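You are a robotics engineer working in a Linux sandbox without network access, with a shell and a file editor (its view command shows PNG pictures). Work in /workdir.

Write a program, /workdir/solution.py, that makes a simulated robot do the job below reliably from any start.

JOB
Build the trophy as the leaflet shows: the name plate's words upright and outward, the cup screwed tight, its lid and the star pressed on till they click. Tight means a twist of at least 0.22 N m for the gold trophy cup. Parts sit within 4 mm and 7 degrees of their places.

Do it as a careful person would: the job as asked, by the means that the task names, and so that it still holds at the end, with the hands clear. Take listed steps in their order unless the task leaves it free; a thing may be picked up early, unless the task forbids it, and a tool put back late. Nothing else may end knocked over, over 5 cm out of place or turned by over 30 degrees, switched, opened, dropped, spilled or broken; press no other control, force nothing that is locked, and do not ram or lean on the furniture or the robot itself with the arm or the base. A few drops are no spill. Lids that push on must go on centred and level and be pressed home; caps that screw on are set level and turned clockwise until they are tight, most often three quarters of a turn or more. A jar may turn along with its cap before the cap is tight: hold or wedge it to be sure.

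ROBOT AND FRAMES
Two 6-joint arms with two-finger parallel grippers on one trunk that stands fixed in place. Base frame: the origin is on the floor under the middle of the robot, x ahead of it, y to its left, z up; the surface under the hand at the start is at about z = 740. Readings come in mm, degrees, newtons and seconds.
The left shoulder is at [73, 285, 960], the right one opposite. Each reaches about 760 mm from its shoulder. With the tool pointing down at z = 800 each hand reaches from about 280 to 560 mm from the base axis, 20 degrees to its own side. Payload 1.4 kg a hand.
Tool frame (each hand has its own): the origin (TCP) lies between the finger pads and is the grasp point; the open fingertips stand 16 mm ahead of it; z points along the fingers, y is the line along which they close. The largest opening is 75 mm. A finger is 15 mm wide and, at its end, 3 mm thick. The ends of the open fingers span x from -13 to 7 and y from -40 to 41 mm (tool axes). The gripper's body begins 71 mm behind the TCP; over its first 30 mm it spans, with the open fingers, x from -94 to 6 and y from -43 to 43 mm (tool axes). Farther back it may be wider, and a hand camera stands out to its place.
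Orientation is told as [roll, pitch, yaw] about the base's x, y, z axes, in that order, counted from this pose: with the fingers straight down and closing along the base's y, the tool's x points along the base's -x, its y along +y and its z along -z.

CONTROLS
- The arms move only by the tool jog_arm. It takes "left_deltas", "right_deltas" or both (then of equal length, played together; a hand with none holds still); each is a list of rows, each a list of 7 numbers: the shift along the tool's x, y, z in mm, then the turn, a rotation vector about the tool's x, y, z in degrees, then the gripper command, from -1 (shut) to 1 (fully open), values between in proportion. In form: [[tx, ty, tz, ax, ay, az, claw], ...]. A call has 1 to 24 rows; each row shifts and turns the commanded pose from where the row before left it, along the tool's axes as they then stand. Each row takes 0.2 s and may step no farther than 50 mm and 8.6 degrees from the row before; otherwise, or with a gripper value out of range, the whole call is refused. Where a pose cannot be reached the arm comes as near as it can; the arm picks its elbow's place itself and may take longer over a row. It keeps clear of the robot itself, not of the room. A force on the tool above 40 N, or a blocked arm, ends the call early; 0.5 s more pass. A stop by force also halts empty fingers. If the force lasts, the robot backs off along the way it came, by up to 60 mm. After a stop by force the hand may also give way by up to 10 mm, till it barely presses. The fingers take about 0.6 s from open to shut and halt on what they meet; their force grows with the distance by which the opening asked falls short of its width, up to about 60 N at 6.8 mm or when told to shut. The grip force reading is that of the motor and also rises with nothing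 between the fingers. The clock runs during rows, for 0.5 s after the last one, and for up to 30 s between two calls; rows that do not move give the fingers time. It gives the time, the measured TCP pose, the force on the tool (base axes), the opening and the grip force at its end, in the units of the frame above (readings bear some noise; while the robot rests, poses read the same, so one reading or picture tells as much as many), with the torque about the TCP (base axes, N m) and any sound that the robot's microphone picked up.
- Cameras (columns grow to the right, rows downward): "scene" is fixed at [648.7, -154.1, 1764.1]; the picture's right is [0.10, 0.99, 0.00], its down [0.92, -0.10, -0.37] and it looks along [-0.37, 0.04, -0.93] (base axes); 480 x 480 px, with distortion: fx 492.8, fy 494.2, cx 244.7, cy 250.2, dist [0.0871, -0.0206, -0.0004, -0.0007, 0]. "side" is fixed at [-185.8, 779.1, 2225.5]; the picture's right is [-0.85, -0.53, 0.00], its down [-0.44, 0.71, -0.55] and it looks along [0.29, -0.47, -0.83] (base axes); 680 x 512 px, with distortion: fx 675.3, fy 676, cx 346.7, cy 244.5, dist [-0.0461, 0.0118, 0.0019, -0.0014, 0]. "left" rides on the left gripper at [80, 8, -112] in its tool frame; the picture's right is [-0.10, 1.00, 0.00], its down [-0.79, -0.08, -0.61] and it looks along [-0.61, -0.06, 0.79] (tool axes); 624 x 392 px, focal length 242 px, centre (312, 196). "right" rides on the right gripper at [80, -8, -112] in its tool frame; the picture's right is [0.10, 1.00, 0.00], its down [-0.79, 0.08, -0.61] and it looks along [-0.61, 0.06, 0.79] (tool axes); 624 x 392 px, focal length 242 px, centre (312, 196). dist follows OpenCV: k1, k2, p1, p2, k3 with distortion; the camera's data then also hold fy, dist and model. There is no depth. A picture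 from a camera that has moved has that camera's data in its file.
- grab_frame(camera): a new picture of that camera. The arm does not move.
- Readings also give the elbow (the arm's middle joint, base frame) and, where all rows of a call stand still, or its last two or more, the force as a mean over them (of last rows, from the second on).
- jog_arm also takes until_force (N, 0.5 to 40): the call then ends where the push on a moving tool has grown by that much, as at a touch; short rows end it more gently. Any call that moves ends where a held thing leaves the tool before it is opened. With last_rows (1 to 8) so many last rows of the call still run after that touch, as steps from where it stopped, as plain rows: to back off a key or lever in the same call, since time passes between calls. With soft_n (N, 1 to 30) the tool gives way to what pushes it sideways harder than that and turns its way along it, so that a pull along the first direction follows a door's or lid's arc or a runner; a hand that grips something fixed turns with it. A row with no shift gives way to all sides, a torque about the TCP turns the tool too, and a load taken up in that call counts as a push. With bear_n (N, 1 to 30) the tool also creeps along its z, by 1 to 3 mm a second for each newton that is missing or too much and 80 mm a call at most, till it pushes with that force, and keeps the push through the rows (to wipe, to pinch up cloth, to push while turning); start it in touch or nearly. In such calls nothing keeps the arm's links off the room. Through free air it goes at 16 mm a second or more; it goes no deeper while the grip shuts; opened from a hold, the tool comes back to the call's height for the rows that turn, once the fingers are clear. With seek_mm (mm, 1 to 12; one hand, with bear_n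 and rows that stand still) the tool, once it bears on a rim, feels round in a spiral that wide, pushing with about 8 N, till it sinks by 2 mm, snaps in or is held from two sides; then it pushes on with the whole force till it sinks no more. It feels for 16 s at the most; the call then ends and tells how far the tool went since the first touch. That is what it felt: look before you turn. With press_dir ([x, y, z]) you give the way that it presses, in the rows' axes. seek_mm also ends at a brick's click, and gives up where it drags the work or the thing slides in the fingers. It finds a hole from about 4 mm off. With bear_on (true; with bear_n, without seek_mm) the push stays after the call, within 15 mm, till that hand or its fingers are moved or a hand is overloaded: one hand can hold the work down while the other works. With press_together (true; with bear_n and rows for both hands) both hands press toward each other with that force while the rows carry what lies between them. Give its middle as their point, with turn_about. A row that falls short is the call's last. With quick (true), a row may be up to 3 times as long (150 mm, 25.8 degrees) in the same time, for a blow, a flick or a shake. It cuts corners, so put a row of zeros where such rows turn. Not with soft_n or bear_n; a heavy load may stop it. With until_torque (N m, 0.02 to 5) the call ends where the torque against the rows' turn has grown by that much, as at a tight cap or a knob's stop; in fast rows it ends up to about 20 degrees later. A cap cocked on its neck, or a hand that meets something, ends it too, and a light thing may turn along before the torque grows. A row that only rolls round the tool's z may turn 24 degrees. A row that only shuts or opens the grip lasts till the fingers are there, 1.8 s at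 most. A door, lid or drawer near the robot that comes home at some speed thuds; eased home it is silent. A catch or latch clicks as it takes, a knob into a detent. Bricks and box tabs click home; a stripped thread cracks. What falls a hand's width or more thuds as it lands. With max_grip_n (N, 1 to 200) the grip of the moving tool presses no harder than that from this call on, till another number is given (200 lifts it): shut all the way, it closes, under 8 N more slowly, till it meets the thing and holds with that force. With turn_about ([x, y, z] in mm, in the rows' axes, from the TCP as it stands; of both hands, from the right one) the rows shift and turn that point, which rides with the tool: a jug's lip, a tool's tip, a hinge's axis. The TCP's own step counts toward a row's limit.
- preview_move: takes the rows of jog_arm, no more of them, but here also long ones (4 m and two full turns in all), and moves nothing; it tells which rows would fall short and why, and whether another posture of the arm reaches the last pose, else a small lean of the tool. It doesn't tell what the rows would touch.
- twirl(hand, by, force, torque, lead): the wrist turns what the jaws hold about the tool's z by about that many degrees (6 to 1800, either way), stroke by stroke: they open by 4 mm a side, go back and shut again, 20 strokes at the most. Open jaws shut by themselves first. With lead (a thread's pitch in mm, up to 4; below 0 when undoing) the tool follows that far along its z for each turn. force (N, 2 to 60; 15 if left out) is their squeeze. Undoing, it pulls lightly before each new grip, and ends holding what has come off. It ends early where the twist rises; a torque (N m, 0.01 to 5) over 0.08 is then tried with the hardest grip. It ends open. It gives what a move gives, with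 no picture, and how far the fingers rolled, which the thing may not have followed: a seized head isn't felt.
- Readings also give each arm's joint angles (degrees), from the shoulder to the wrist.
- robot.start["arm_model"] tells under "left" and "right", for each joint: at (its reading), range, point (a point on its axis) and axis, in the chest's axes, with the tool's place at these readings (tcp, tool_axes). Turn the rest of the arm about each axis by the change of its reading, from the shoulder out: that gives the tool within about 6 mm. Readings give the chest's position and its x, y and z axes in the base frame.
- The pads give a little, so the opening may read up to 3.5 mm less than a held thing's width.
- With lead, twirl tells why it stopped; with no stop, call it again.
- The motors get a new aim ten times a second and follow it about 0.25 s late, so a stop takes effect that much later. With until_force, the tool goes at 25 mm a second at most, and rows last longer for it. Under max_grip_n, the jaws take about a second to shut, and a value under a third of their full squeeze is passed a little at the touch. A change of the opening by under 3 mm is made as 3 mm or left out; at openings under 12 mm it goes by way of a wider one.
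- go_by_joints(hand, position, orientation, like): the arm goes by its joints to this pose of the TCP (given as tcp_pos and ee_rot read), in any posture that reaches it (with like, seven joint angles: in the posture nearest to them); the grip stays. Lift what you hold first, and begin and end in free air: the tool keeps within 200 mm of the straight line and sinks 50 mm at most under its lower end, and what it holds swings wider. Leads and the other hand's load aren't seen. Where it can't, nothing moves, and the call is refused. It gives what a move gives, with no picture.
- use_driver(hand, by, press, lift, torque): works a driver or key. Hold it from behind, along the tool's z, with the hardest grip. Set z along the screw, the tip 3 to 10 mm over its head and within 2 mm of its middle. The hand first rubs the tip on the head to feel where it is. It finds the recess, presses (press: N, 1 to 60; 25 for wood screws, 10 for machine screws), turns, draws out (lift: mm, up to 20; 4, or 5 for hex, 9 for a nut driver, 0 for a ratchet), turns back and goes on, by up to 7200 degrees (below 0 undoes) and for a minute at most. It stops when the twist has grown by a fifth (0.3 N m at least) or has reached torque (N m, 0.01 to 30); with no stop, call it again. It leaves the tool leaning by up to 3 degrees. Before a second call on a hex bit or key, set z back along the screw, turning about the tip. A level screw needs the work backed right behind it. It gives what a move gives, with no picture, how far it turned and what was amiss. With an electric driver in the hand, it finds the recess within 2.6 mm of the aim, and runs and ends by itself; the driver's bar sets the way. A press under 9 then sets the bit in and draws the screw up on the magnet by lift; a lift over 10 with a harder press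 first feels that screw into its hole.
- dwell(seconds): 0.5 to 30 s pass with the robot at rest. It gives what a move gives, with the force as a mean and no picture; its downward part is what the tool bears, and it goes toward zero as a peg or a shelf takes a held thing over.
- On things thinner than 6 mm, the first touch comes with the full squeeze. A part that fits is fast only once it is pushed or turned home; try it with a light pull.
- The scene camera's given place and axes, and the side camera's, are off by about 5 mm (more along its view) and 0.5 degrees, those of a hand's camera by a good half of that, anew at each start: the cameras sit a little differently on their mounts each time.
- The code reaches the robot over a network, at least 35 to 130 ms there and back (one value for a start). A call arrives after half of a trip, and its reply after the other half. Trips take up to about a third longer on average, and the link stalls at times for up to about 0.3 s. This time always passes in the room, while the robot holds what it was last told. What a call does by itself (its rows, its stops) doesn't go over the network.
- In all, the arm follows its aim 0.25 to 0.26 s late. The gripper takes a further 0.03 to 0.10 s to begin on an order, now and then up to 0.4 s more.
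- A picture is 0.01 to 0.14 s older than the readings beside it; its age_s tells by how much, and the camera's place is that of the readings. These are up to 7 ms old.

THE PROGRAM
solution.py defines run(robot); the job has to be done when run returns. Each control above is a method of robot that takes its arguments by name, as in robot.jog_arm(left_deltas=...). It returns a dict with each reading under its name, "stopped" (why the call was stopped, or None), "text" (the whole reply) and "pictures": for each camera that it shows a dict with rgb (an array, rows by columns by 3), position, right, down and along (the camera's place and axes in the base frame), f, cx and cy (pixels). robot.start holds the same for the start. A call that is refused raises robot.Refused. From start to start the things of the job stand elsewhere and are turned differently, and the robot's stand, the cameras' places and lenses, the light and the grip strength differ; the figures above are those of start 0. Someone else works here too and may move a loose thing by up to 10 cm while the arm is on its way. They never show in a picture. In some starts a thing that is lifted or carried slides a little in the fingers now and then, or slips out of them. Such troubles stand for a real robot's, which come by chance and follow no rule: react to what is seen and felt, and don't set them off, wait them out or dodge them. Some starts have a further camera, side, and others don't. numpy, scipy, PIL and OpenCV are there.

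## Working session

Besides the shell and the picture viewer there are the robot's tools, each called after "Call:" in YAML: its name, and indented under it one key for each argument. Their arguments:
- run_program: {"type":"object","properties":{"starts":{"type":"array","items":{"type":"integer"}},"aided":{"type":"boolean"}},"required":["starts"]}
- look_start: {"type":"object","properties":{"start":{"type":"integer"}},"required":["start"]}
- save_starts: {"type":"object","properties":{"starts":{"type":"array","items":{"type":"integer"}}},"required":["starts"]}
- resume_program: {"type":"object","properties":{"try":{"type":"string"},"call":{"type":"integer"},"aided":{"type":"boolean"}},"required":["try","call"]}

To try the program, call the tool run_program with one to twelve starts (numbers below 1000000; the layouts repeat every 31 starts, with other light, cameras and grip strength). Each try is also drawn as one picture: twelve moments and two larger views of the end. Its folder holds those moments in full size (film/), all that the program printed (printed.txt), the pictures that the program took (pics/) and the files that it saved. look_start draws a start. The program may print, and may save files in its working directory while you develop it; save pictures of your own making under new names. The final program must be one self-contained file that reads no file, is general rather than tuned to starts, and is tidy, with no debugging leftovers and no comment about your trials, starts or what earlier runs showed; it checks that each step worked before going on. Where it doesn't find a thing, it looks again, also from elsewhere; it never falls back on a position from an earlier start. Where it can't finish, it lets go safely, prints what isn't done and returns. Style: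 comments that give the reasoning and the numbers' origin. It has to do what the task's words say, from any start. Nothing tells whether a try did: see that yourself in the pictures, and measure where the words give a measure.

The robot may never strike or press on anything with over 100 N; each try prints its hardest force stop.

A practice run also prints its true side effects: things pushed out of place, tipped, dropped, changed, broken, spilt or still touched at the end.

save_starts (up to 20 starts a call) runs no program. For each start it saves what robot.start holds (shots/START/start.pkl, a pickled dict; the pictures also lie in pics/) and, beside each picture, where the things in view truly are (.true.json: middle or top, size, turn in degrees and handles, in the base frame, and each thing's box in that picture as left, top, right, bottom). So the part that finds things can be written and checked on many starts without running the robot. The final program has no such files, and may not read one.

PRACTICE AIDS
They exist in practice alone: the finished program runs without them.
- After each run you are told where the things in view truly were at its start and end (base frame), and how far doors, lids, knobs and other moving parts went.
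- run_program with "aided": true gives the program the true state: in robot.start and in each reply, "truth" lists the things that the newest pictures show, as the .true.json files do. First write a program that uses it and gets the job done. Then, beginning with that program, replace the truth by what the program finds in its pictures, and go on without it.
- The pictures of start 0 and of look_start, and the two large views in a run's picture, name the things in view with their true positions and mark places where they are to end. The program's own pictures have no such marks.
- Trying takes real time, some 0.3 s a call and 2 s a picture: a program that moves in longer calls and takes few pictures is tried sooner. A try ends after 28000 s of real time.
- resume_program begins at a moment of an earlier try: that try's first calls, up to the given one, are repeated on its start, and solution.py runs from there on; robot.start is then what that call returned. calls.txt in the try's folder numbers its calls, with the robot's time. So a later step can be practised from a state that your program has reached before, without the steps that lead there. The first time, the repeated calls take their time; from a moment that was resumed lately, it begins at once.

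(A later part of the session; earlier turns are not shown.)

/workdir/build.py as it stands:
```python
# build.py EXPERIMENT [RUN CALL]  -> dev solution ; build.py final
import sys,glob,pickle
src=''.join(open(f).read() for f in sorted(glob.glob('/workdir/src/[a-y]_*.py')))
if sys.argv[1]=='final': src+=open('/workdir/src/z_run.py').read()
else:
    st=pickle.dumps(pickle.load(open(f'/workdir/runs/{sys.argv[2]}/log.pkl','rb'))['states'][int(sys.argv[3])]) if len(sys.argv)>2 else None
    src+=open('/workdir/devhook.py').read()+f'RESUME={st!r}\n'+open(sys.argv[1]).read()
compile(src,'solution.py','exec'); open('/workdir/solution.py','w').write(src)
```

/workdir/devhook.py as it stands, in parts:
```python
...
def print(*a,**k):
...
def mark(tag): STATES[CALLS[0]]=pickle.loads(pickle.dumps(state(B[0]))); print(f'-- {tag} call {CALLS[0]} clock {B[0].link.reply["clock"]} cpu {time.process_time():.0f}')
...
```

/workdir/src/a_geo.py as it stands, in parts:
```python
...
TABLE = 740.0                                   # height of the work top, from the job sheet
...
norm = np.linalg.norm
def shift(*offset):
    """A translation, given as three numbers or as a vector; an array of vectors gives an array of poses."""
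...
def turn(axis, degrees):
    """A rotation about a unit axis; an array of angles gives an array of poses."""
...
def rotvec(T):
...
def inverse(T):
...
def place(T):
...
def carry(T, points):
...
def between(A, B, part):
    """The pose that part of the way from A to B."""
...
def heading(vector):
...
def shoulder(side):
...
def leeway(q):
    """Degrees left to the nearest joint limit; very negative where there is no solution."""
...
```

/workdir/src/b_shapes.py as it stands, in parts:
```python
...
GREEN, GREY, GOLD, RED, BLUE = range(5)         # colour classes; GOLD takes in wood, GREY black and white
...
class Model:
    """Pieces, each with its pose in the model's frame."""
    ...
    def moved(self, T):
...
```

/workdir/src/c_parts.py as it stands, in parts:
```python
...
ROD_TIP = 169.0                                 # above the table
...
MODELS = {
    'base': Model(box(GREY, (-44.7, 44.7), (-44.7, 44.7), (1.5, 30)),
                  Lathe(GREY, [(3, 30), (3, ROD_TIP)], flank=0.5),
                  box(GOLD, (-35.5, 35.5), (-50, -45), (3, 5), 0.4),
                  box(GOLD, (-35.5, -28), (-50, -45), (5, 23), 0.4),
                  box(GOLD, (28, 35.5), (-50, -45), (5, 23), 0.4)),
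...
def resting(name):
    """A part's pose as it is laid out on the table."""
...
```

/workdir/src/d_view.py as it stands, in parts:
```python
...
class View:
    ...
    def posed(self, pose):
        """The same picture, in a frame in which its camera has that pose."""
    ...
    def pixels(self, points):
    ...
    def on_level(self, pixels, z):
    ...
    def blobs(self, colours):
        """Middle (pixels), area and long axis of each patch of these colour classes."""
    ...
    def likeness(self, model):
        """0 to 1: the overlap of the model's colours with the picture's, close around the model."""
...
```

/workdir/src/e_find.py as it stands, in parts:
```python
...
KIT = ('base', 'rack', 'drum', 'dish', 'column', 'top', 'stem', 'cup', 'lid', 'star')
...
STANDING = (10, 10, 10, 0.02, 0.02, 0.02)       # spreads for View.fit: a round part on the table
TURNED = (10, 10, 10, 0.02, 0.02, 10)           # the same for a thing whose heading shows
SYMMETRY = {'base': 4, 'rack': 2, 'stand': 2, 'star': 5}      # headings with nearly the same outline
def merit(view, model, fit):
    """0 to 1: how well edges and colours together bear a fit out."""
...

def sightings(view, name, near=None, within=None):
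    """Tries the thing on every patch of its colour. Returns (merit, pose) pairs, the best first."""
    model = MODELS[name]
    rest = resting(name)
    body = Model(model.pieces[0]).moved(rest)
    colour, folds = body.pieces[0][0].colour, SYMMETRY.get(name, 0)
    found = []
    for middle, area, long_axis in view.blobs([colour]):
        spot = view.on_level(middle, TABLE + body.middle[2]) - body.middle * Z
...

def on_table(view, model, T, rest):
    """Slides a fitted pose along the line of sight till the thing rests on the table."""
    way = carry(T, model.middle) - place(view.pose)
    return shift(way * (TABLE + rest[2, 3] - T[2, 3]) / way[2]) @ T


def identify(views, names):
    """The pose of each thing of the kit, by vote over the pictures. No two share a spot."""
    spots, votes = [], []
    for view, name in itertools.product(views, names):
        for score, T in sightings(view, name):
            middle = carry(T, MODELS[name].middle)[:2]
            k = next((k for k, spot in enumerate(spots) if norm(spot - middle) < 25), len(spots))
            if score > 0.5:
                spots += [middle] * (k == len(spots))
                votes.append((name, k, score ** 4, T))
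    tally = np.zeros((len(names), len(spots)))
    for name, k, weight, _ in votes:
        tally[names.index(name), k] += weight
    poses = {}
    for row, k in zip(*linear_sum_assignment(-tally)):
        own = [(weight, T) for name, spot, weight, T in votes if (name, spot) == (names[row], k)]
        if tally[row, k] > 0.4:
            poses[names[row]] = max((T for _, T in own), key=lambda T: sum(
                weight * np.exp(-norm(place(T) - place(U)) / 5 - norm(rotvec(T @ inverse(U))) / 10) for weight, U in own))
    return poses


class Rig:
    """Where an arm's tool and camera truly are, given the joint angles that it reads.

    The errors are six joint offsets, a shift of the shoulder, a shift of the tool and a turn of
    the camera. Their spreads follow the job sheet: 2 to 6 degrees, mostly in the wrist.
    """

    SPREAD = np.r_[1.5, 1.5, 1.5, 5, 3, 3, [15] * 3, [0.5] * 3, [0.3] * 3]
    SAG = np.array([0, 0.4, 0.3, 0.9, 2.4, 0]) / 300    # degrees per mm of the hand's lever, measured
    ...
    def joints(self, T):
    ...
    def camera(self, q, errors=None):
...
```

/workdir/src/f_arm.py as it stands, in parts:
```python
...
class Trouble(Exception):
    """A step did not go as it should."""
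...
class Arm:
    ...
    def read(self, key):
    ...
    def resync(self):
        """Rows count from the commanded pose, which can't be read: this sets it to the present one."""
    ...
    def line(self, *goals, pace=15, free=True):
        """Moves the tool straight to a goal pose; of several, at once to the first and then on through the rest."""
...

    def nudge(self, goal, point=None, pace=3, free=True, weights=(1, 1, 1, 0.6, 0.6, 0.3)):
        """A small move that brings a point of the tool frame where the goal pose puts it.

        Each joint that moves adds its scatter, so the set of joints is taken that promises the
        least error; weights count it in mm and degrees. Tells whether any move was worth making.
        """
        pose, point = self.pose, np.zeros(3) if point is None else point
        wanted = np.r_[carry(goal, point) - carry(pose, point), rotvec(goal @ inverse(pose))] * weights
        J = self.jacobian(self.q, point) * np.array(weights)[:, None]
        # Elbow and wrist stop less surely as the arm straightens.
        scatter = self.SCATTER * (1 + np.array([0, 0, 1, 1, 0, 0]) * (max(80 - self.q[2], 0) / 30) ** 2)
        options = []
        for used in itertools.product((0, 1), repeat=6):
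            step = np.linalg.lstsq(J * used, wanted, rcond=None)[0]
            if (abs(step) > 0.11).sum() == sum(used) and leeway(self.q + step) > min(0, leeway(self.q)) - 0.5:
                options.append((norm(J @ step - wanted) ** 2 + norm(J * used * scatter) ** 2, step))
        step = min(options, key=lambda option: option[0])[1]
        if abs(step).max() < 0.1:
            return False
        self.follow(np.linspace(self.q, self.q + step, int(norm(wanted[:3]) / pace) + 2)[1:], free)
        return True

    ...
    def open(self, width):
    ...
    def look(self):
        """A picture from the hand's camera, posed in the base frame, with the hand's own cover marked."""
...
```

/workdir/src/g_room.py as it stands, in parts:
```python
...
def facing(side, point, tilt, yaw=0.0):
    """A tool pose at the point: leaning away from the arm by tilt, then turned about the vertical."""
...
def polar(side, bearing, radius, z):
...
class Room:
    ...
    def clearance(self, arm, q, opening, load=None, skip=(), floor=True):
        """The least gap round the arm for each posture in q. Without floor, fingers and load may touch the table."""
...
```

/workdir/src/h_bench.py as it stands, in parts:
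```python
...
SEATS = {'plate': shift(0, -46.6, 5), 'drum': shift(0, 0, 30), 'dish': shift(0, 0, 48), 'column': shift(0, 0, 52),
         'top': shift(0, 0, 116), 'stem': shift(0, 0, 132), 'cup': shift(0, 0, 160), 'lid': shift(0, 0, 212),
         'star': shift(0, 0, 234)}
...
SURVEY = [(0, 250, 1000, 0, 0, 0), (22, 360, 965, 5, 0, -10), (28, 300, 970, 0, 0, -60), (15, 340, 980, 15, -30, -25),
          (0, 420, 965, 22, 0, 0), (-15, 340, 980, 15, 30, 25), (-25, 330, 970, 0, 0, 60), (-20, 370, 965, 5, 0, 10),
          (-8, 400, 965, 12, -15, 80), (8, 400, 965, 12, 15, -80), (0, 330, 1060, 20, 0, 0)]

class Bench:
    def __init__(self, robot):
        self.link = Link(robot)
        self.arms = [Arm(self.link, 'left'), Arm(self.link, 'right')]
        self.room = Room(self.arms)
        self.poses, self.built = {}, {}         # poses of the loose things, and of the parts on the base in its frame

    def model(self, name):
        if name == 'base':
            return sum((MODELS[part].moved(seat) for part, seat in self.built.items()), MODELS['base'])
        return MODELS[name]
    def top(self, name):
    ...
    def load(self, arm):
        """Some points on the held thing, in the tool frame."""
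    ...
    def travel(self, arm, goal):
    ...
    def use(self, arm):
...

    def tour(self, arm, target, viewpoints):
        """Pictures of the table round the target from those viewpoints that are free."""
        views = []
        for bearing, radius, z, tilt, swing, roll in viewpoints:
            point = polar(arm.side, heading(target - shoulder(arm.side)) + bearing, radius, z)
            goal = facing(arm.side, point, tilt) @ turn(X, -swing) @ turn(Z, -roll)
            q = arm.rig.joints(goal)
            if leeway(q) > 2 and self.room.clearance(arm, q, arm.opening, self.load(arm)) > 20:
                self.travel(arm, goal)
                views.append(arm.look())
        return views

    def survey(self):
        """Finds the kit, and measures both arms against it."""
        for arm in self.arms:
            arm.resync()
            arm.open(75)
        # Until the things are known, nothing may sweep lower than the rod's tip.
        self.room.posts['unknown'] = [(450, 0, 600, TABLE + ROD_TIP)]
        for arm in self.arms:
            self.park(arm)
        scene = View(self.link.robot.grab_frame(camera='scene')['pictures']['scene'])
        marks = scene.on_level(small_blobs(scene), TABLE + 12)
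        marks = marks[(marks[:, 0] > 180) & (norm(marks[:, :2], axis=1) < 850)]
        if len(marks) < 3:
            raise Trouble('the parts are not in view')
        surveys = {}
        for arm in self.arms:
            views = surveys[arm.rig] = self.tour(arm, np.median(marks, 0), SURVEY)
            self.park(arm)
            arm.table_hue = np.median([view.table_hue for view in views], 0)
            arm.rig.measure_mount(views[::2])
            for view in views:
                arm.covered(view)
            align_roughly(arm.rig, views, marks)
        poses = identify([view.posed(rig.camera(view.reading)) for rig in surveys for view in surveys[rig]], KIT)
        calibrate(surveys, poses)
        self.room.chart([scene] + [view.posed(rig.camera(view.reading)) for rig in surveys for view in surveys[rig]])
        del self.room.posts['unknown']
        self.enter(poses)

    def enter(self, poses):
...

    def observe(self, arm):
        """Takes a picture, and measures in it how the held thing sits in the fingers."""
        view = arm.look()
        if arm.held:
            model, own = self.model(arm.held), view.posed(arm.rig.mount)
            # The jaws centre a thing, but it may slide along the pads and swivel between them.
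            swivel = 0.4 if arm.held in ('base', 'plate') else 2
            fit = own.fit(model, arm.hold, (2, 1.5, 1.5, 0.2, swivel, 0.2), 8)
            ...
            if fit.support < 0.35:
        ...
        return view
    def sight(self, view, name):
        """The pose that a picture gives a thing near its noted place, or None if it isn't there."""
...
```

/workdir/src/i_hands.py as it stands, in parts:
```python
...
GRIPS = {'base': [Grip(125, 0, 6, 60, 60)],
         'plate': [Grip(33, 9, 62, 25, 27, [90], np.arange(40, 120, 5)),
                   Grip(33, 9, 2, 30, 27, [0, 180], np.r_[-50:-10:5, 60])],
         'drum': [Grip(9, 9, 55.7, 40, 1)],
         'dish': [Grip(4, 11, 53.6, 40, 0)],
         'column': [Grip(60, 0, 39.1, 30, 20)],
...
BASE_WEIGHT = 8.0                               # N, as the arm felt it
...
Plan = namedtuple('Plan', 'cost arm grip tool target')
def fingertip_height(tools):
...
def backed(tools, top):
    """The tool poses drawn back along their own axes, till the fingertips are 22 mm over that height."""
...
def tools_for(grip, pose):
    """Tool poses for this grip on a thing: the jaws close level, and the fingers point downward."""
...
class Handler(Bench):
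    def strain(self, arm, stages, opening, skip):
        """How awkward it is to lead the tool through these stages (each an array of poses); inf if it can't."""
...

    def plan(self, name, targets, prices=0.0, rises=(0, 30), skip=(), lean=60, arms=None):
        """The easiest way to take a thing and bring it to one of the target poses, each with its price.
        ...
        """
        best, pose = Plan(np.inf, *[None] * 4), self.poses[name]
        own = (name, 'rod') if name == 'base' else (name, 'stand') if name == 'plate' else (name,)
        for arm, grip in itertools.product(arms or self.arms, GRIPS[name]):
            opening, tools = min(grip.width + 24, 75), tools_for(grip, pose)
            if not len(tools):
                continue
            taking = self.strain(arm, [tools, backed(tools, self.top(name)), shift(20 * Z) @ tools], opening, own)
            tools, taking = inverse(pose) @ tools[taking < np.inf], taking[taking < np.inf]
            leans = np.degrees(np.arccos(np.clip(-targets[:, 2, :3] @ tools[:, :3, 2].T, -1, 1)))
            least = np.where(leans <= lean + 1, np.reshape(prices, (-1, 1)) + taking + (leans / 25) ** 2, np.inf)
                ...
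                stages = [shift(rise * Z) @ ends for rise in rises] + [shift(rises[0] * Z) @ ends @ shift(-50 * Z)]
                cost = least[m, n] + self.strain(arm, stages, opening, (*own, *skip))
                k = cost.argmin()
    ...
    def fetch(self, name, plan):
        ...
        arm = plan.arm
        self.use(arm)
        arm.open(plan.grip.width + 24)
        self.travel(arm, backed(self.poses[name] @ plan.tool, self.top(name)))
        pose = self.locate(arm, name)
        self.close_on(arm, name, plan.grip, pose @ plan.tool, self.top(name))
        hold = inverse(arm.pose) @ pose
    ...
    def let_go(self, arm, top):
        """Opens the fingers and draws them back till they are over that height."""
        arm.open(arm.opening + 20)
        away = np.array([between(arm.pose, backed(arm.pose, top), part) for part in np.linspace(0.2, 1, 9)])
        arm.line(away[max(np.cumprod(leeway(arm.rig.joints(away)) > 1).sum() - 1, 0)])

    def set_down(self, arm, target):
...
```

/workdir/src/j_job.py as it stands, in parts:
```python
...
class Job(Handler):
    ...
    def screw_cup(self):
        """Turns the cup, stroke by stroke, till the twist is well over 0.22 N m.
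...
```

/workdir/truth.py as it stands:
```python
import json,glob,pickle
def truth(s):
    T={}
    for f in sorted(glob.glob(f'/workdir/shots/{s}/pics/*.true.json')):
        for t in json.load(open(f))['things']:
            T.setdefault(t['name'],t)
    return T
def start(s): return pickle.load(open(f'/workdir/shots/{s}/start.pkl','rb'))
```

```bash
cd /workdir; ls; ls runs | tail -30; ls runs/037_start8 runs/037_start8/pics | head -40; cat lab.py; cat runs/037_start8/dbg.txt | head -30
```

```text
build.py
cal1.py
cal2.py
cal3.py
cal4.py
dev.py
dev2.py
devhook.py
ex1.py
ex10.py
ex11.py
ex12.py
ex13.py
ex14.py
ex15.py
ex16.py
ex2.py
ex3.py
ex4.py
ex5.py
ex6.py
ex7.py
ex8.py
ex9.py
kin.py
kin2.py
lab.py
mont.py
pics
runs
seg0.py
shots
show.sh
solution.py
src
start0
tmp
truth.py
vis0.py
x1.py
x2.py
x3.py
x4.py
x5.py
028_start2
028_start3
028_start4
028_start5
028_start6
028_start7
028_start8
028_start9
029_start3
029_start4
029_start8
030_start3
030_start4
030_start8
031_start3
031_start4
031_start8
032_start0
032_start3
032_start4
032_start8
033_start0
034_start4
034_start8
035_start4
035_start8
036_start3
036_start4
036_start8
037_start8
runs/037_start8:
calls.txt
dbg.txt
film
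film.png
log.pkl
pics
printed.txt
solution.py

runs/037_start8/pics:
350_scene.json
350_scene.png
353_right.json
353_right.png
import pickle,sys,glob,time,os
for f in sorted(glob.glob('/workdir/src/[a-y]_*.py')): exec(compile(open(f).read(),f,'exec'))
from mont import mont,crops
from truth import truth,start
np.set_printoptions(precision=2,suppress=True,linewidth=170)
PAL=np.array([[0,90,0],[200,200,200],[255,200,0],[255,0,0],[0,0,255],[0,0,0]],np.uint8)
def tcp(r,h): return shift(r[h+'_tcp_pos'])@twist(Rotation.from_euler('xyz',r[h+'_ee_rot'],degrees=True).as_rotvec(degrees=True))@DOWN
def overlay(view,items,scale=3,crop=None,gamma=.8):
    im=cv2.resize((255*(view.rgb/255)**gamma).astype(np.uint8),None,fx=scale,fy=scale,interpolation=cv2.INTER_CUBIC)
    for model,T in items:
        E=view.contour(model,T,view.cover)
        if not len(E): continue
        for u,w in zip((view.pixels(carry(T,E[:,:3]))+.5)*scale-.5,E[:,6]):
            x,y=int(round(u[0])),int(round(u[1])); im[max(y-(scale>3),0):y+1,max(x-(scale>3),0):x+1]=(255,0,255) if w>.6 else (0,255,255)
    if crop is not None:
        x,y,r=crop; x=np.clip(x,0,view.size[0]); y=np.clip(y,0,view.size[1]); im=np.pad(im,((r*scale,)*2,(r*scale,)*2,(0,0)))[int(y)*scale:(int(y)+2*r)*scale,int(x)*scale:(int(x)+2*r)*scale]
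    return np.ascontiguousarray(im)
def load(run): return pickle.load(open(f'/workdir/runs/{run}/log.pkl','rb'))
SIDE={'left':1,'right':-1}
TN={'trophy base':'base','parts stand':'rack','white marble drum':'drum','gold column dish':'dish','blue column':'column','silver column top':'top','gold cup stem':'stem','gold trophy cup':'cup','gold cup lid':'lid','red star':'star','silver name plate':'plate'}
def logview(e,rig=None,hue=None):
    h=e['hand']; v=View(e['g']['pictures'][h],hue); v.reading=solve_joints(SIDE[h],tcp(e['r'],h)); v.opening=e['r'][h+'_opening']; v.pose=tcp(e['r'],h)@MOUNTS[SIDE[h]]
    if rig is not None:
        v.pose=rig.camera(v.reading); v.cover=(fingers(v.opening,1)+PALM).moved(v.pose@inverse(rig.mount)); v.paint(v.cover,v.labels,colour=UNSEEN)
    return v
def compare(poses,T):
    A=[];B=[];N=[]
    for n,t in T.items():
        if TN.get(n) in poses:
            k=TN[n]; m=MODELS['stand' if k=='rack' else k].middle; A.append(carry(poses[k],m)[:2]); B.append(t['centre'][:2]); N.append((k,t))
    A=np.array(A);B=np.array(B); a,b=A-A.mean(0),B-B.mean(0); th=np.degrees(np.arctan2((a[:,0]*b[:,1]-a[:,1]*b[:,0]).sum(),(a*b).sum())); e=a@turn(Z,th)[:2,:2].T-b
    print('  frame',A.mean(0)-B.mean(0),round(th,2),'missing',set(KIT)-set(poses),' '.join(f"{k}:{norm(x):.1f}"+(f"/{wrap(heading(poses[k][:3,0])+th-t['yaw']):.0f}" if k in SYMMETRY else '') for (k,t),x in zip(N,e)))
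def offline(D,pick):
    L=[e for e in D['log'] if e['hand'] in SIDE]; sv={}; sc=View(D['start']['pictures']['scene']); marks=sc.on_level(small_blobs(sc),TABLE+12)
    for h in SIDE:
        es=pick([e for e in L if e['hand']==h]); rig=Rig(SIDE[h]); vs=[logview(e) for e in es]; hue=np.median([v.table_hue for v in vs],0); rig.hue=hue
        rig.measure_mount(vs[:5]); sv[rig]=[logview(e,rig,hue) for e in es]; align_roughly(rig,sv[rig],marks); print(h,len(es),len(marks),place(rig.mount),rig.errors)
    t=time.time(); poses=identify([v.posed(rig.camera(v.reading)) for rig in sv for v in sv[rig]],KIT); print('identify',time.time()-t)
    T={t['name']:t for t in D['start']['truth']}
    for e in D['log']: T.update({t['name']:t for t in e['g']['truth']})
    compare(poses,T); t=time.time(); pics=calibrate(sv,poses); print('calibrate',time.time()-t,sum(len(p[2]) for p in pics)); compare(poses,T)
    for rig in sv: print(rig.errors)
    return sv,poses,pics
def getcal(s):
    cal,poses=pickle.load(open(f'/workdir/tmp/cal{s}.pkl','rb')); rigs={}
    for s,e,m,hue in cal: r=Rig(s); r.errors[:len(e)]=e; r.mount,r.hue=m,hue; rigs[s]=r
    return rigs,poses
class FakeRobot:
    class Refused(Exception): pass
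    def __init__(s,start): s.start=start
def fake(s):
    """Job with true poses for layout s, both arms parked, table = generous"""
    b=Job(FakeRobot(start(s))); T={TN[k]:v for k,v in truth(s).items() if k in TN}
    for k,t in T.items():
        if k=='plate': continue
        P=shift(*t['centre'][:2],TABLE)@turn(Z,t['yaw'])
        b.enter({k:P@STAR_LYING if k=='star' else P})
    for a in b.arms:
        H=facing(a.side, polar(a.side, 22*a.side, 270, 1070), 25); a.link.reply=dict(a.link.reply); b.link.reply[a.name+'_tcp_pos']=place(H); b.link.reply[a.name+'_ee_rot']=Rotation.from_matrix((H@inverse(DOWN))[:3,:3]).as_euler('xyz',degrees=True)
    st=start(s); vs=[View(st['pictures']['scene'])]*2
    b.room.chart(vs)
    return b,T
def saved(run,call=None):
    D=load(run); st=D['states'][call] if call else D['end']; s=int(run.split('start')[1]); b=Job(FakeRobot(start(s%31)))
    b.built=st['built'] if isinstance(st['built'],dict) else {n:SEATS[n] for n in st['built']}; b.room.walls,b.room.boards,b.room.table=st['maps']
    for a,d in zip(b.arms,st['arms']):
        d=dict(d); a.rig.errors=d.pop('errors'); a.rig.mount=d.pop('mount'); a.__dict__.update(d)
        H=chain(a.side,a.command)[0]; b.link.reply=dict(b.link.reply); b.link.reply[a.name+'_tcp_pos']=place(H); b.link.reply[a.name+'_ee_rot']=Rotation.from_matrix((H@inverse(DOWN))[:3,:3]).as_euler('xyz',degrees=True)
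    for n,p in st['poses'].items(): b.note(n,p)
    return b,D
def chartim(b,k=3):
    r=b.room; im=np.zeros((110,180,3),np.uint8); im[...,1]=np.clip(r.table*.5+80*(r.table>0),0,255); im[...,0]=200*(r.walls<0); im[...,2]=255*(r.boards<0)
    im=cv2.resize(im,None,fx=k,fy=k,interpolation=cv2.INTER_NEAREST)
    for n,ps in r.posts.items():
        for x,y,rad,top in ps: cv2.circle(im,(int((y+905)/10*k),int((x+5)/10*k)),int(rad/10*k),(255,255,255),1)
    for s in (1,-1): cv2.circle(im,(int((300*s+905)/10*k),6*k),30*k,(128,128,128),1)
    return im[:90*k,10*k:170*k].copy()
def lview(b,e):
    """View of a log entry, posed by the run's final calibration"""
    arm=next(a for a in b.arms if a.name==e['cam']); v=View(e['g']['pictures'][e['cam']],arm.table_hue); v.reading=e['q']; v.pose=arm.rig.camera(e['q'])
    v.cover=(fingers(e['r'][arm.name+'_opening'],1)+PALM).moved(v.pose@inverse(arm.rig.mount)); v.paint(v.cover,v.labels,colour=UNSEEN); v.tool=v.pose@inverse(arm.rig.mount); v.arm=arm
    return v
def hands(D): return [e for e in D['log'] if e['cam']!='scene']
[310]   bring cup right 0.2 9.999999999999998
[313]     sight cup 0.11 0.14 [ 7.58 -2.69 -0.01] [-0. -0.  0.]
[313]  Traceback (most recent call last):
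  File "solution.py", line 1750, in run
    experiment(b)
    ~~~~~~~~~~^^^
  File "solution.py", line 1759, in experiment
    b.place_cup(); mark('cup')
    ~~~~~~~~~~~^^
  File "solution.py", line 1614, in place_cup
    arm, entry = self.bring('cup', ROD_TIP, 25)
                 ~~~~~~~~~~^^^^^^^^^^^^^^^^^^^^
  File "solution.py", line 1581, in bring
    self.fetch(name, plan)
    ~~~~~~~~~~^^^^^^^^^^^^
  File "solution.py", line 1377, in fetch
    pose = self.locate(arm, name)
  File "solution.py", line 1266, in locate
    raise Trouble(f'the {name} is not where it was')
<run_path>.Trouble: the cup is not where it was

[313] experiment>place_cup>bring>fetch>locate Trouble('the cup is not where it was')
```

View /workdir/start0/pics/000_scene.png

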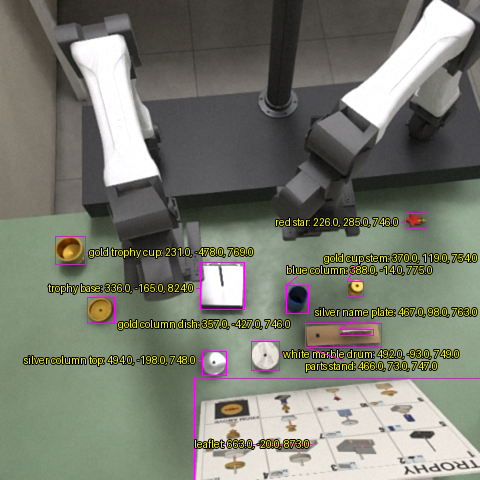

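```bash
cd /workdir; python - <<'E'
import re
def sub(f,a,b,c=1):
    s=open(f).read(); assert a in s,(f,a); open(f,'w').write(s.replace(a,b,c))
f='src/e_find.py'
s=open(f).read()
i=s.index('def sightings('); j=s.index('def on_table(')
s=s[:i]+'''def sightings(view, name, model):
    """Tries the thing on every patch of its colour. Returns (merit, pose) pairs."""
    rest, folds = resting(name), SYMMETRY.get(name, 0)
    # The first piece is a thing's body; a half-built trophy is best told by its blue column.
    body = Model(model.pieces[0], *(pair for pair in model.pieces[1:] if pair[0].colour == BLUE)).moved(rest)
    patch = Model(body.pieces[-1])
    found = []
    for middle, area, long_axis in view.blobs([patch.pieces[0][0].colour]):
        spot = view.on_level(middle, TABLE + patch.middle[2]) - patch.middle * Z
        if norm(spot - place(view.pose)) > 1600:
            continue
        yaws = np.arange(0, 360 / folds, 12) if folds else [0]
        if folds == 2:
            yaws = [heading(np.subtract(*view.on_level([middle + long_axis, middle], TABLE)))]
        guesses = [shift(spot) @ turn(Z, yaw) for yaw in yaws]
        outline = cv2.convexHull(view.pixels(carry(guesses[0], patch.points)).astype(np.float32))
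        if not 0.3 < area / max(cv2.contourArea(outline), 1) < 1.8:
            continue
        guess = max(guesses, key=lambda T: view.likeness(body.moved(T)))
        if view.likeness(body.moved(guess)) < 0.35:
            continue
        spread = TURNED if folds else STANDING
        fit = view.fit(body if folds else model, guess, spread, 7)
        if folds:
            poses = [fit.pose @ turn(Z, 360 * k / folds) @ rest for k in range(folds)]
            fits = [view.fit(model, T, spread) for T in poses]
            fit = max(fits, key=lambda f: merit(view, model, f))
        found.append((merit(view, model, fit), on_table(view, model, fit.pose, rest)))
    return found


'''+s[j:]
i=s.index('def identify('); j=s.index('class Rig')
s=s[:i]+'''def identify(seen, taken=()):
    """The pose of each thing, by vote over its sightings (name: list). No two share a spot, nor one of those taken."""
    names, spots, votes = list(seen), list(taken), []
    for name in names:
        for score, T in seen[name]:
            middle = carry(T, MODELS[name].middle)[:2]
            k = next((k for k, spot in enumerate(spots) if norm(spot - middle) < 25), len(spots))
            if score > 0.5 and k >= len(taken):
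                spots += [middle] * (k == len(spots))
                votes.append((name, k, score ** 4, T))
    tally = np.zeros((len(names), len(spots)))
    for name, k, weight, _ in votes:
        tally[names.index(name), k] += weight
    poses = {}
    for row, k in zip(*linear_sum_assignment(-tally)):
        own = [(weight, T) for name, spot, weight, T in votes if (name, spot) == (names[row], k)]
        if tally[row, k] > 0.4:
            poses[names[row]] = max((T for _, T in own), key=lambda T: sum(
                weight * np.exp(-norm(place(T) - place(U)) / 5 - norm(rotvec(T @ inverse(U))) / 10) for weight, U in own))
    return poses


'''+s[j:]
open(f,'w').write(s)

f='src/h_bench.py'
sub(f,'''        poses = identify([view.posed(rig.camera(view.reading)) for rig in surveys for view in surveys[rig]], KIT)
''','''        views = [view.posed(rig.camera(view.reading)) for rig in surveys for view in surveys[rig]]
        poses = identify({name: sum((sightings(view, name, MODELS[name]) for view in views), []) for name in KIT})
''')
sub(f,'''    def tour(self, arm, target, viewpoints):
        """Pictures of the table round the target from those viewpoints that are free."""
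        views = []
        for bearing, radius, z, tilt, swing, roll in viewpoints:
            point = polar(arm.side, heading(target - shoulder(arm.side)) + bearing, radius, z)
            goal = facing(arm.side, point, tilt) @ turn(X, -swing) @ turn(Z, -roll)
            q = arm.rig.joints(goal)
            if leeway(q) > 2 and self.room.clearance(arm, q, arm.opening, self.load(arm)) > 20:
                self.travel(arm, goal)
                views.append(arm.look())
        return views
''','''    def tour(self, arm, target, viewpoints):
        """Pictures of the table round the target from the viewpoints, raised where they aren't free."""
        for bearing, radius, z, tilt, swing, roll in viewpoints:
            for higher in range(0, 150, 25):
                point = polar(arm.side, heading(target - shoulder(arm.side)) + bearing, radius - higher / 2, z + higher)
                goal = facing(arm.side, point, tilt + higher / 10) @ turn(X, -swing) @ turn(Z, -roll)
                q = arm.rig.joints(goal)
                if leeway(q) > 2 and self.room.clearance(arm, q, arm.opening, self.load(arm)) > 20:
                    self.travel(arm, goal)
                    yield self.observe(arm)
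                    break
''')
sub(f,"views = surveys[arm.rig] = self.tour(arm, np.median(marks, 0), SURVEY)","views = surveys[arm.rig] = list(self.tour(arm, np.median(marks, 0), SURVEY))")
sub(f,'''    def observe(self, arm):
''','''    def take_stock(self):
        """Looks round, from more and more places, till every loose thing is accounted for."""
        settled = [*self.built, *(arm.held for arm in self.arms)]
        doubtful = [name for name in ('base', 'stand', *SEATS) if name not in settled]
        seen, views = {}, []
        self.room.posts['unknown'] = [(450, 0, 600, self.top('base') if 'base' in self.poses else TABLE + ROD_TIP)]
        try:
            for viewpoints, _ in itertools.product(OVERVIEWS, self.arms):
                middle = np.mean([place(self.poses[name]) for name in doubtful if name in self.poses] or [self.lost_at], 0)
                arm = min(self.arms, key=lambda arm: norm(middle - shoulder(arm.side)) + 999 * (arm is self.last_looker))
                self.use(arm)
                self.last_looker = arm
                for view in self.tour(arm, middle, viewpoints):
                    views.append(view)
                    doubtful = [name for name in doubtful if name not in self.poses or self.sight(view, name) is None]
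                    if not doubtful:
                        return
                racked = {'stand', 'plate'} <= set(doubtful)
                sought = [name for name in doubtful if not (racked and name in ('stand', 'plate'))] + ['rack'] * racked
                for name, view in itertools.product(sought, views):
                    if (name, view) not in seen:
                        seen[name, view] = sightings(view, name, self.model(name))
                found = identify({name: sum((seen[name, view] for view in views), []) for name in sought},
                                 [carry(T, MODELS[name].middle)[:2] for name, T in self.poses.items() if name not in doubtful])
                print('    stock', doubtful, {n: place(T) for n, T in found.items()})  #DBG
                self.enter(found)
                doubtful = [name for name in doubtful if name not in found and not ('rack' in found and name in ('stand', 'plate'))]
                if not doubtful:
                    return
        finally:
            self.last_looker = None
            del self.room.posts['unknown']
        raise Trouble(f'not to be found: {", ".join(doubtful)}')

    def observe(self, arm):
''')
sub(f,'''

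class Bench:''','''# Viewpoints for finding things again: a few first, then more.
OVERVIEWS = [[(0, 300, 980, 5, 0, 0), (20, 380, 965, 15, 0, 0), (-20, 380, 965, 15, 0, 0)],
             [(45, 280, 980, 0, 0, 0), (0, 200, 1000, -10, 0, 0), (-45, 280, 980, 0, 0, 0), (0, 460, 965, 30, 0, 0)]]


class Bench:''')
sub(f,"        self.poses, self.built = {}, {} ","        self.lost_at, self.last_looker = 400 * X, None\n        self.poses, self.built = {}, {} ")

f='src/i_hands.py'
sub(f,'''    def plan(self, name, targets, prices=0.0, rises=(0, 30), skip=(), lean=60, arms=None):''','''    def grasps(self, name, own):
        """For each arm and grip: the tool's poses in the thing's frame, and how awkward each is to take."""
        for arm, grip in itertools.product(self.arms, GRIPS[name]):
            if arm.held == name and abs(arm.opening - grip.width) < 10:
                yield arm, grip, inverse(arm.hold)[None], np.zeros(1)
            elif name in self.poses and not arm.held and len(tools := tools_for(grip, self.poses[name])):
                stages = [tools, backed(tools, self.top(name)), shift(20 * Z) @ tools]
                taking = self.strain(arm, stages, min(grip.width + 24, 75), own)
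                yield arm, grip, inverse(self.poses[name]) @ tools[taking < np.inf], taking[taking < np.inf]

    def plan(self, name, targets, prices=0.0, rises=(0, 30), skip=(), lean=60):''')
sub(f,'''        best, pose = Plan(np.inf, *[None] * 4), self.poses[name]
''','''        best = Plan(np.inf, *[None] * 4)
''')
sub(f,'''        for arm, grip in itertools.product(arms or self.arms, GRIPS[name]):
            opening, tools = min(grip.width + 24, 75), tools_for(grip, pose)
            if not len(tools):
                continue
            taking = self.strain(arm, [tools, backed(tools, self.top(name)), shift(20 * Z) @ tools], opening, own)
            tools, taking = inverse(pose) @ tools[taking < np.inf], taking[taking < np.inf]
''','''        for arm, grip, tools, taking in self.grasps(name, own):
''')
sub(f,"self.strain(arm, stages, opening, (*own, *skip))","self.strain(arm, stages, min(grip.width + 24, 75), (*own, *skip))")
sub(f,'''        self.use(arm)
        arm.open(plan.grip.width + 24)
''','''        self.use(arm)
        if arm.held == name:
            return
        arm.open(plan.grip.width + 24)
''')
sub(f,'''        arm.open(arm.opening + 20)
        away = np.array([between(arm.pose, backed(arm.pose, top), part) for part in np.linspace(0.2, 1, 9)])
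        arm.line(away[max(np.cumprod(leeway(arm.rig.joints(away)) > 1).sum() - 1, 0)])
''','''        arm.open(arm.opening + 20)
        arm.toward(backed(arm.pose, top))
''')
s=open(f).read()
s+='''
    def recover(self):
        """After a mishap: takes the hands up out of harm's way, and finds out afresh where everything is."""
        for arm in self.arms:
            arm.resync()
            if arm.held and arm.opening < 1:
                self.lost_at = place(arm.pose)
                arm.open(75)
            elif arm.held == 'base':
                arm.push = BASE_WEIGHT * Z
            elif not arm.held and arm.claw < 0 or self.room.clearance(arm, arm.q, arm.opening) < 5:
                if not arm.held:
                    self.let_go(arm, TABLE)
            height = TABLE + ROD_TIP + 30 - (carry(arm.pose, self.load(arm))[:, 2].min() if arm.held else fingertip_height(arm.pose))
            if height > 0:
                arm.toward(shift(height * Z) @ arm.pose)
            if not arm.held:
                arm.open(75)
        self.take_stock()
'''
open(f,'w').write(s)
sub('src/f_arm.py','''    def nudge(self''','''    def toward(self, goal):
        """Moves the tool straight toward a pose, as far as the arm reaches."""
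        poses = np.array([between(self.pose, goal, part) for part in np.linspace(0.1, 1, 10)])
        reached = np.cumprod(leeway(self.rig.joints(poses)) > min(leeway(self.q) - 0.5, 1)).sum()
        if reached:
            self.line(poses[reached - 1])

    def nudge(self''')
s=open('src/j_job.py').read()
s+='''
    def attempt(self, step, *arguments):
        """Does a step; after a mishap it takes stock and begins the step again."""
        for tries in range(6):
            try:
                if tries:
                    self.recover()
                return step(*arguments)
            except (Trouble, self.link.robot.Refused) as trouble:
                print(f'Mishap: {trouble}.')
                print(' ' + '>'.join(f.name for f in traceback.extract_tb(sys.exc_info()[2])[1:]))  #DBG
        raise Trouble('too many mishaps')
'''
open('src/j_job.py','w').write(s)
E
cat > x5.py <<'E'
def experiment(b):
    b.attempt(b.place_cup); mark('cup')
    b.screw_cup(); mark('screw')
    b.attempt(b.fit_lid); mark('lid')
    b.attempt(b.place_star); mark('star')
E
python build.py x5.py 036_start8 310
```

```text
(no output)
```

Call:
resume_program:
  try: "036_start8"
  call: 310
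  aided: true

```text
start 8: the program ran to its end; ended at 1019 s after 303 calls; force stops 0; side effects: none; picture: runs/038_start8/film.png
truly, at the start (base frame, mm): trophy base middle [316.0, -122.0, 824.0], turned 13.0 degrees; silver name plate middle [580.0, 2.0, 763.0], turned -71.0 degrees; white marble drum middle [336.0, 79.0, 749.0], turned 4.0 degrees; gold column dish middle [489.0, -349.0, 746.0], turned -119.0 degrees; blue column middle [456.0, 321.0, 775.0], turned 109.0 degrees; silver column top middle [361.0, -422.0, 748.0], turned -136.0 degrees; gold cup stem middle [448.0, -67.0, 754.0], turned 97.0 degrees; gold trophy cup middle [464.0, -247.0, 769.0], turned 40.0 degrees; gold cup lid middle [614.0, -383.0, 755.0], turned -8.0 degrees; red star middle [567.0, -265.0, 746.0], turned -158.0 degrees; parts stand middle [589.0, -21.0, 747.0], turned -71.0 degrees
truly, at the end (base frame, mm): trophy base middle [311.0, -158.0, 824.0], turned -156.0 degrees; silver name plate middle [292.0, -118.0, 764.0], turned -156.0 degrees; white marble drum middle [312.0, -160.0, 779.0], turned -32.0 degrees; gold column dish middle [312.0, -160.0, 794.0], turned -95.0 degrees; blue column middle [311.0, -160.0, 827.0], turned 38.0 degrees; silver column top middle [311.0, -160.0, 864.0], turned -106.0 degrees; gold cup stem middle [312.0, -160.0, 885.0], turned 78.0 degrees; gold trophy cup middle [312.0, -160.0, 928.0], turned -140.0 degrees; gold cup lid middle [312.0, -160.0, 967.0], turned 37.0 degrees; red star middle [570.0, -268.0, 746.0], turned -159.0 degrees
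Mishap: the cup is not where it was.
Mishap: the right arm stopped: stopped in row 1 (right hand): the held thing left the tool; the commanded pose is now the measured one.
Mishap: not to be found: base, stand, star.
Mishap: not to be found: base, stand, star.
Mishap: not to be found: base, stand, star.
Mishap: not to be found: base, stand, star.
Mishap: not to be found: base, stand, star.
experiment>attempt Trouble('too many mishaps')
```

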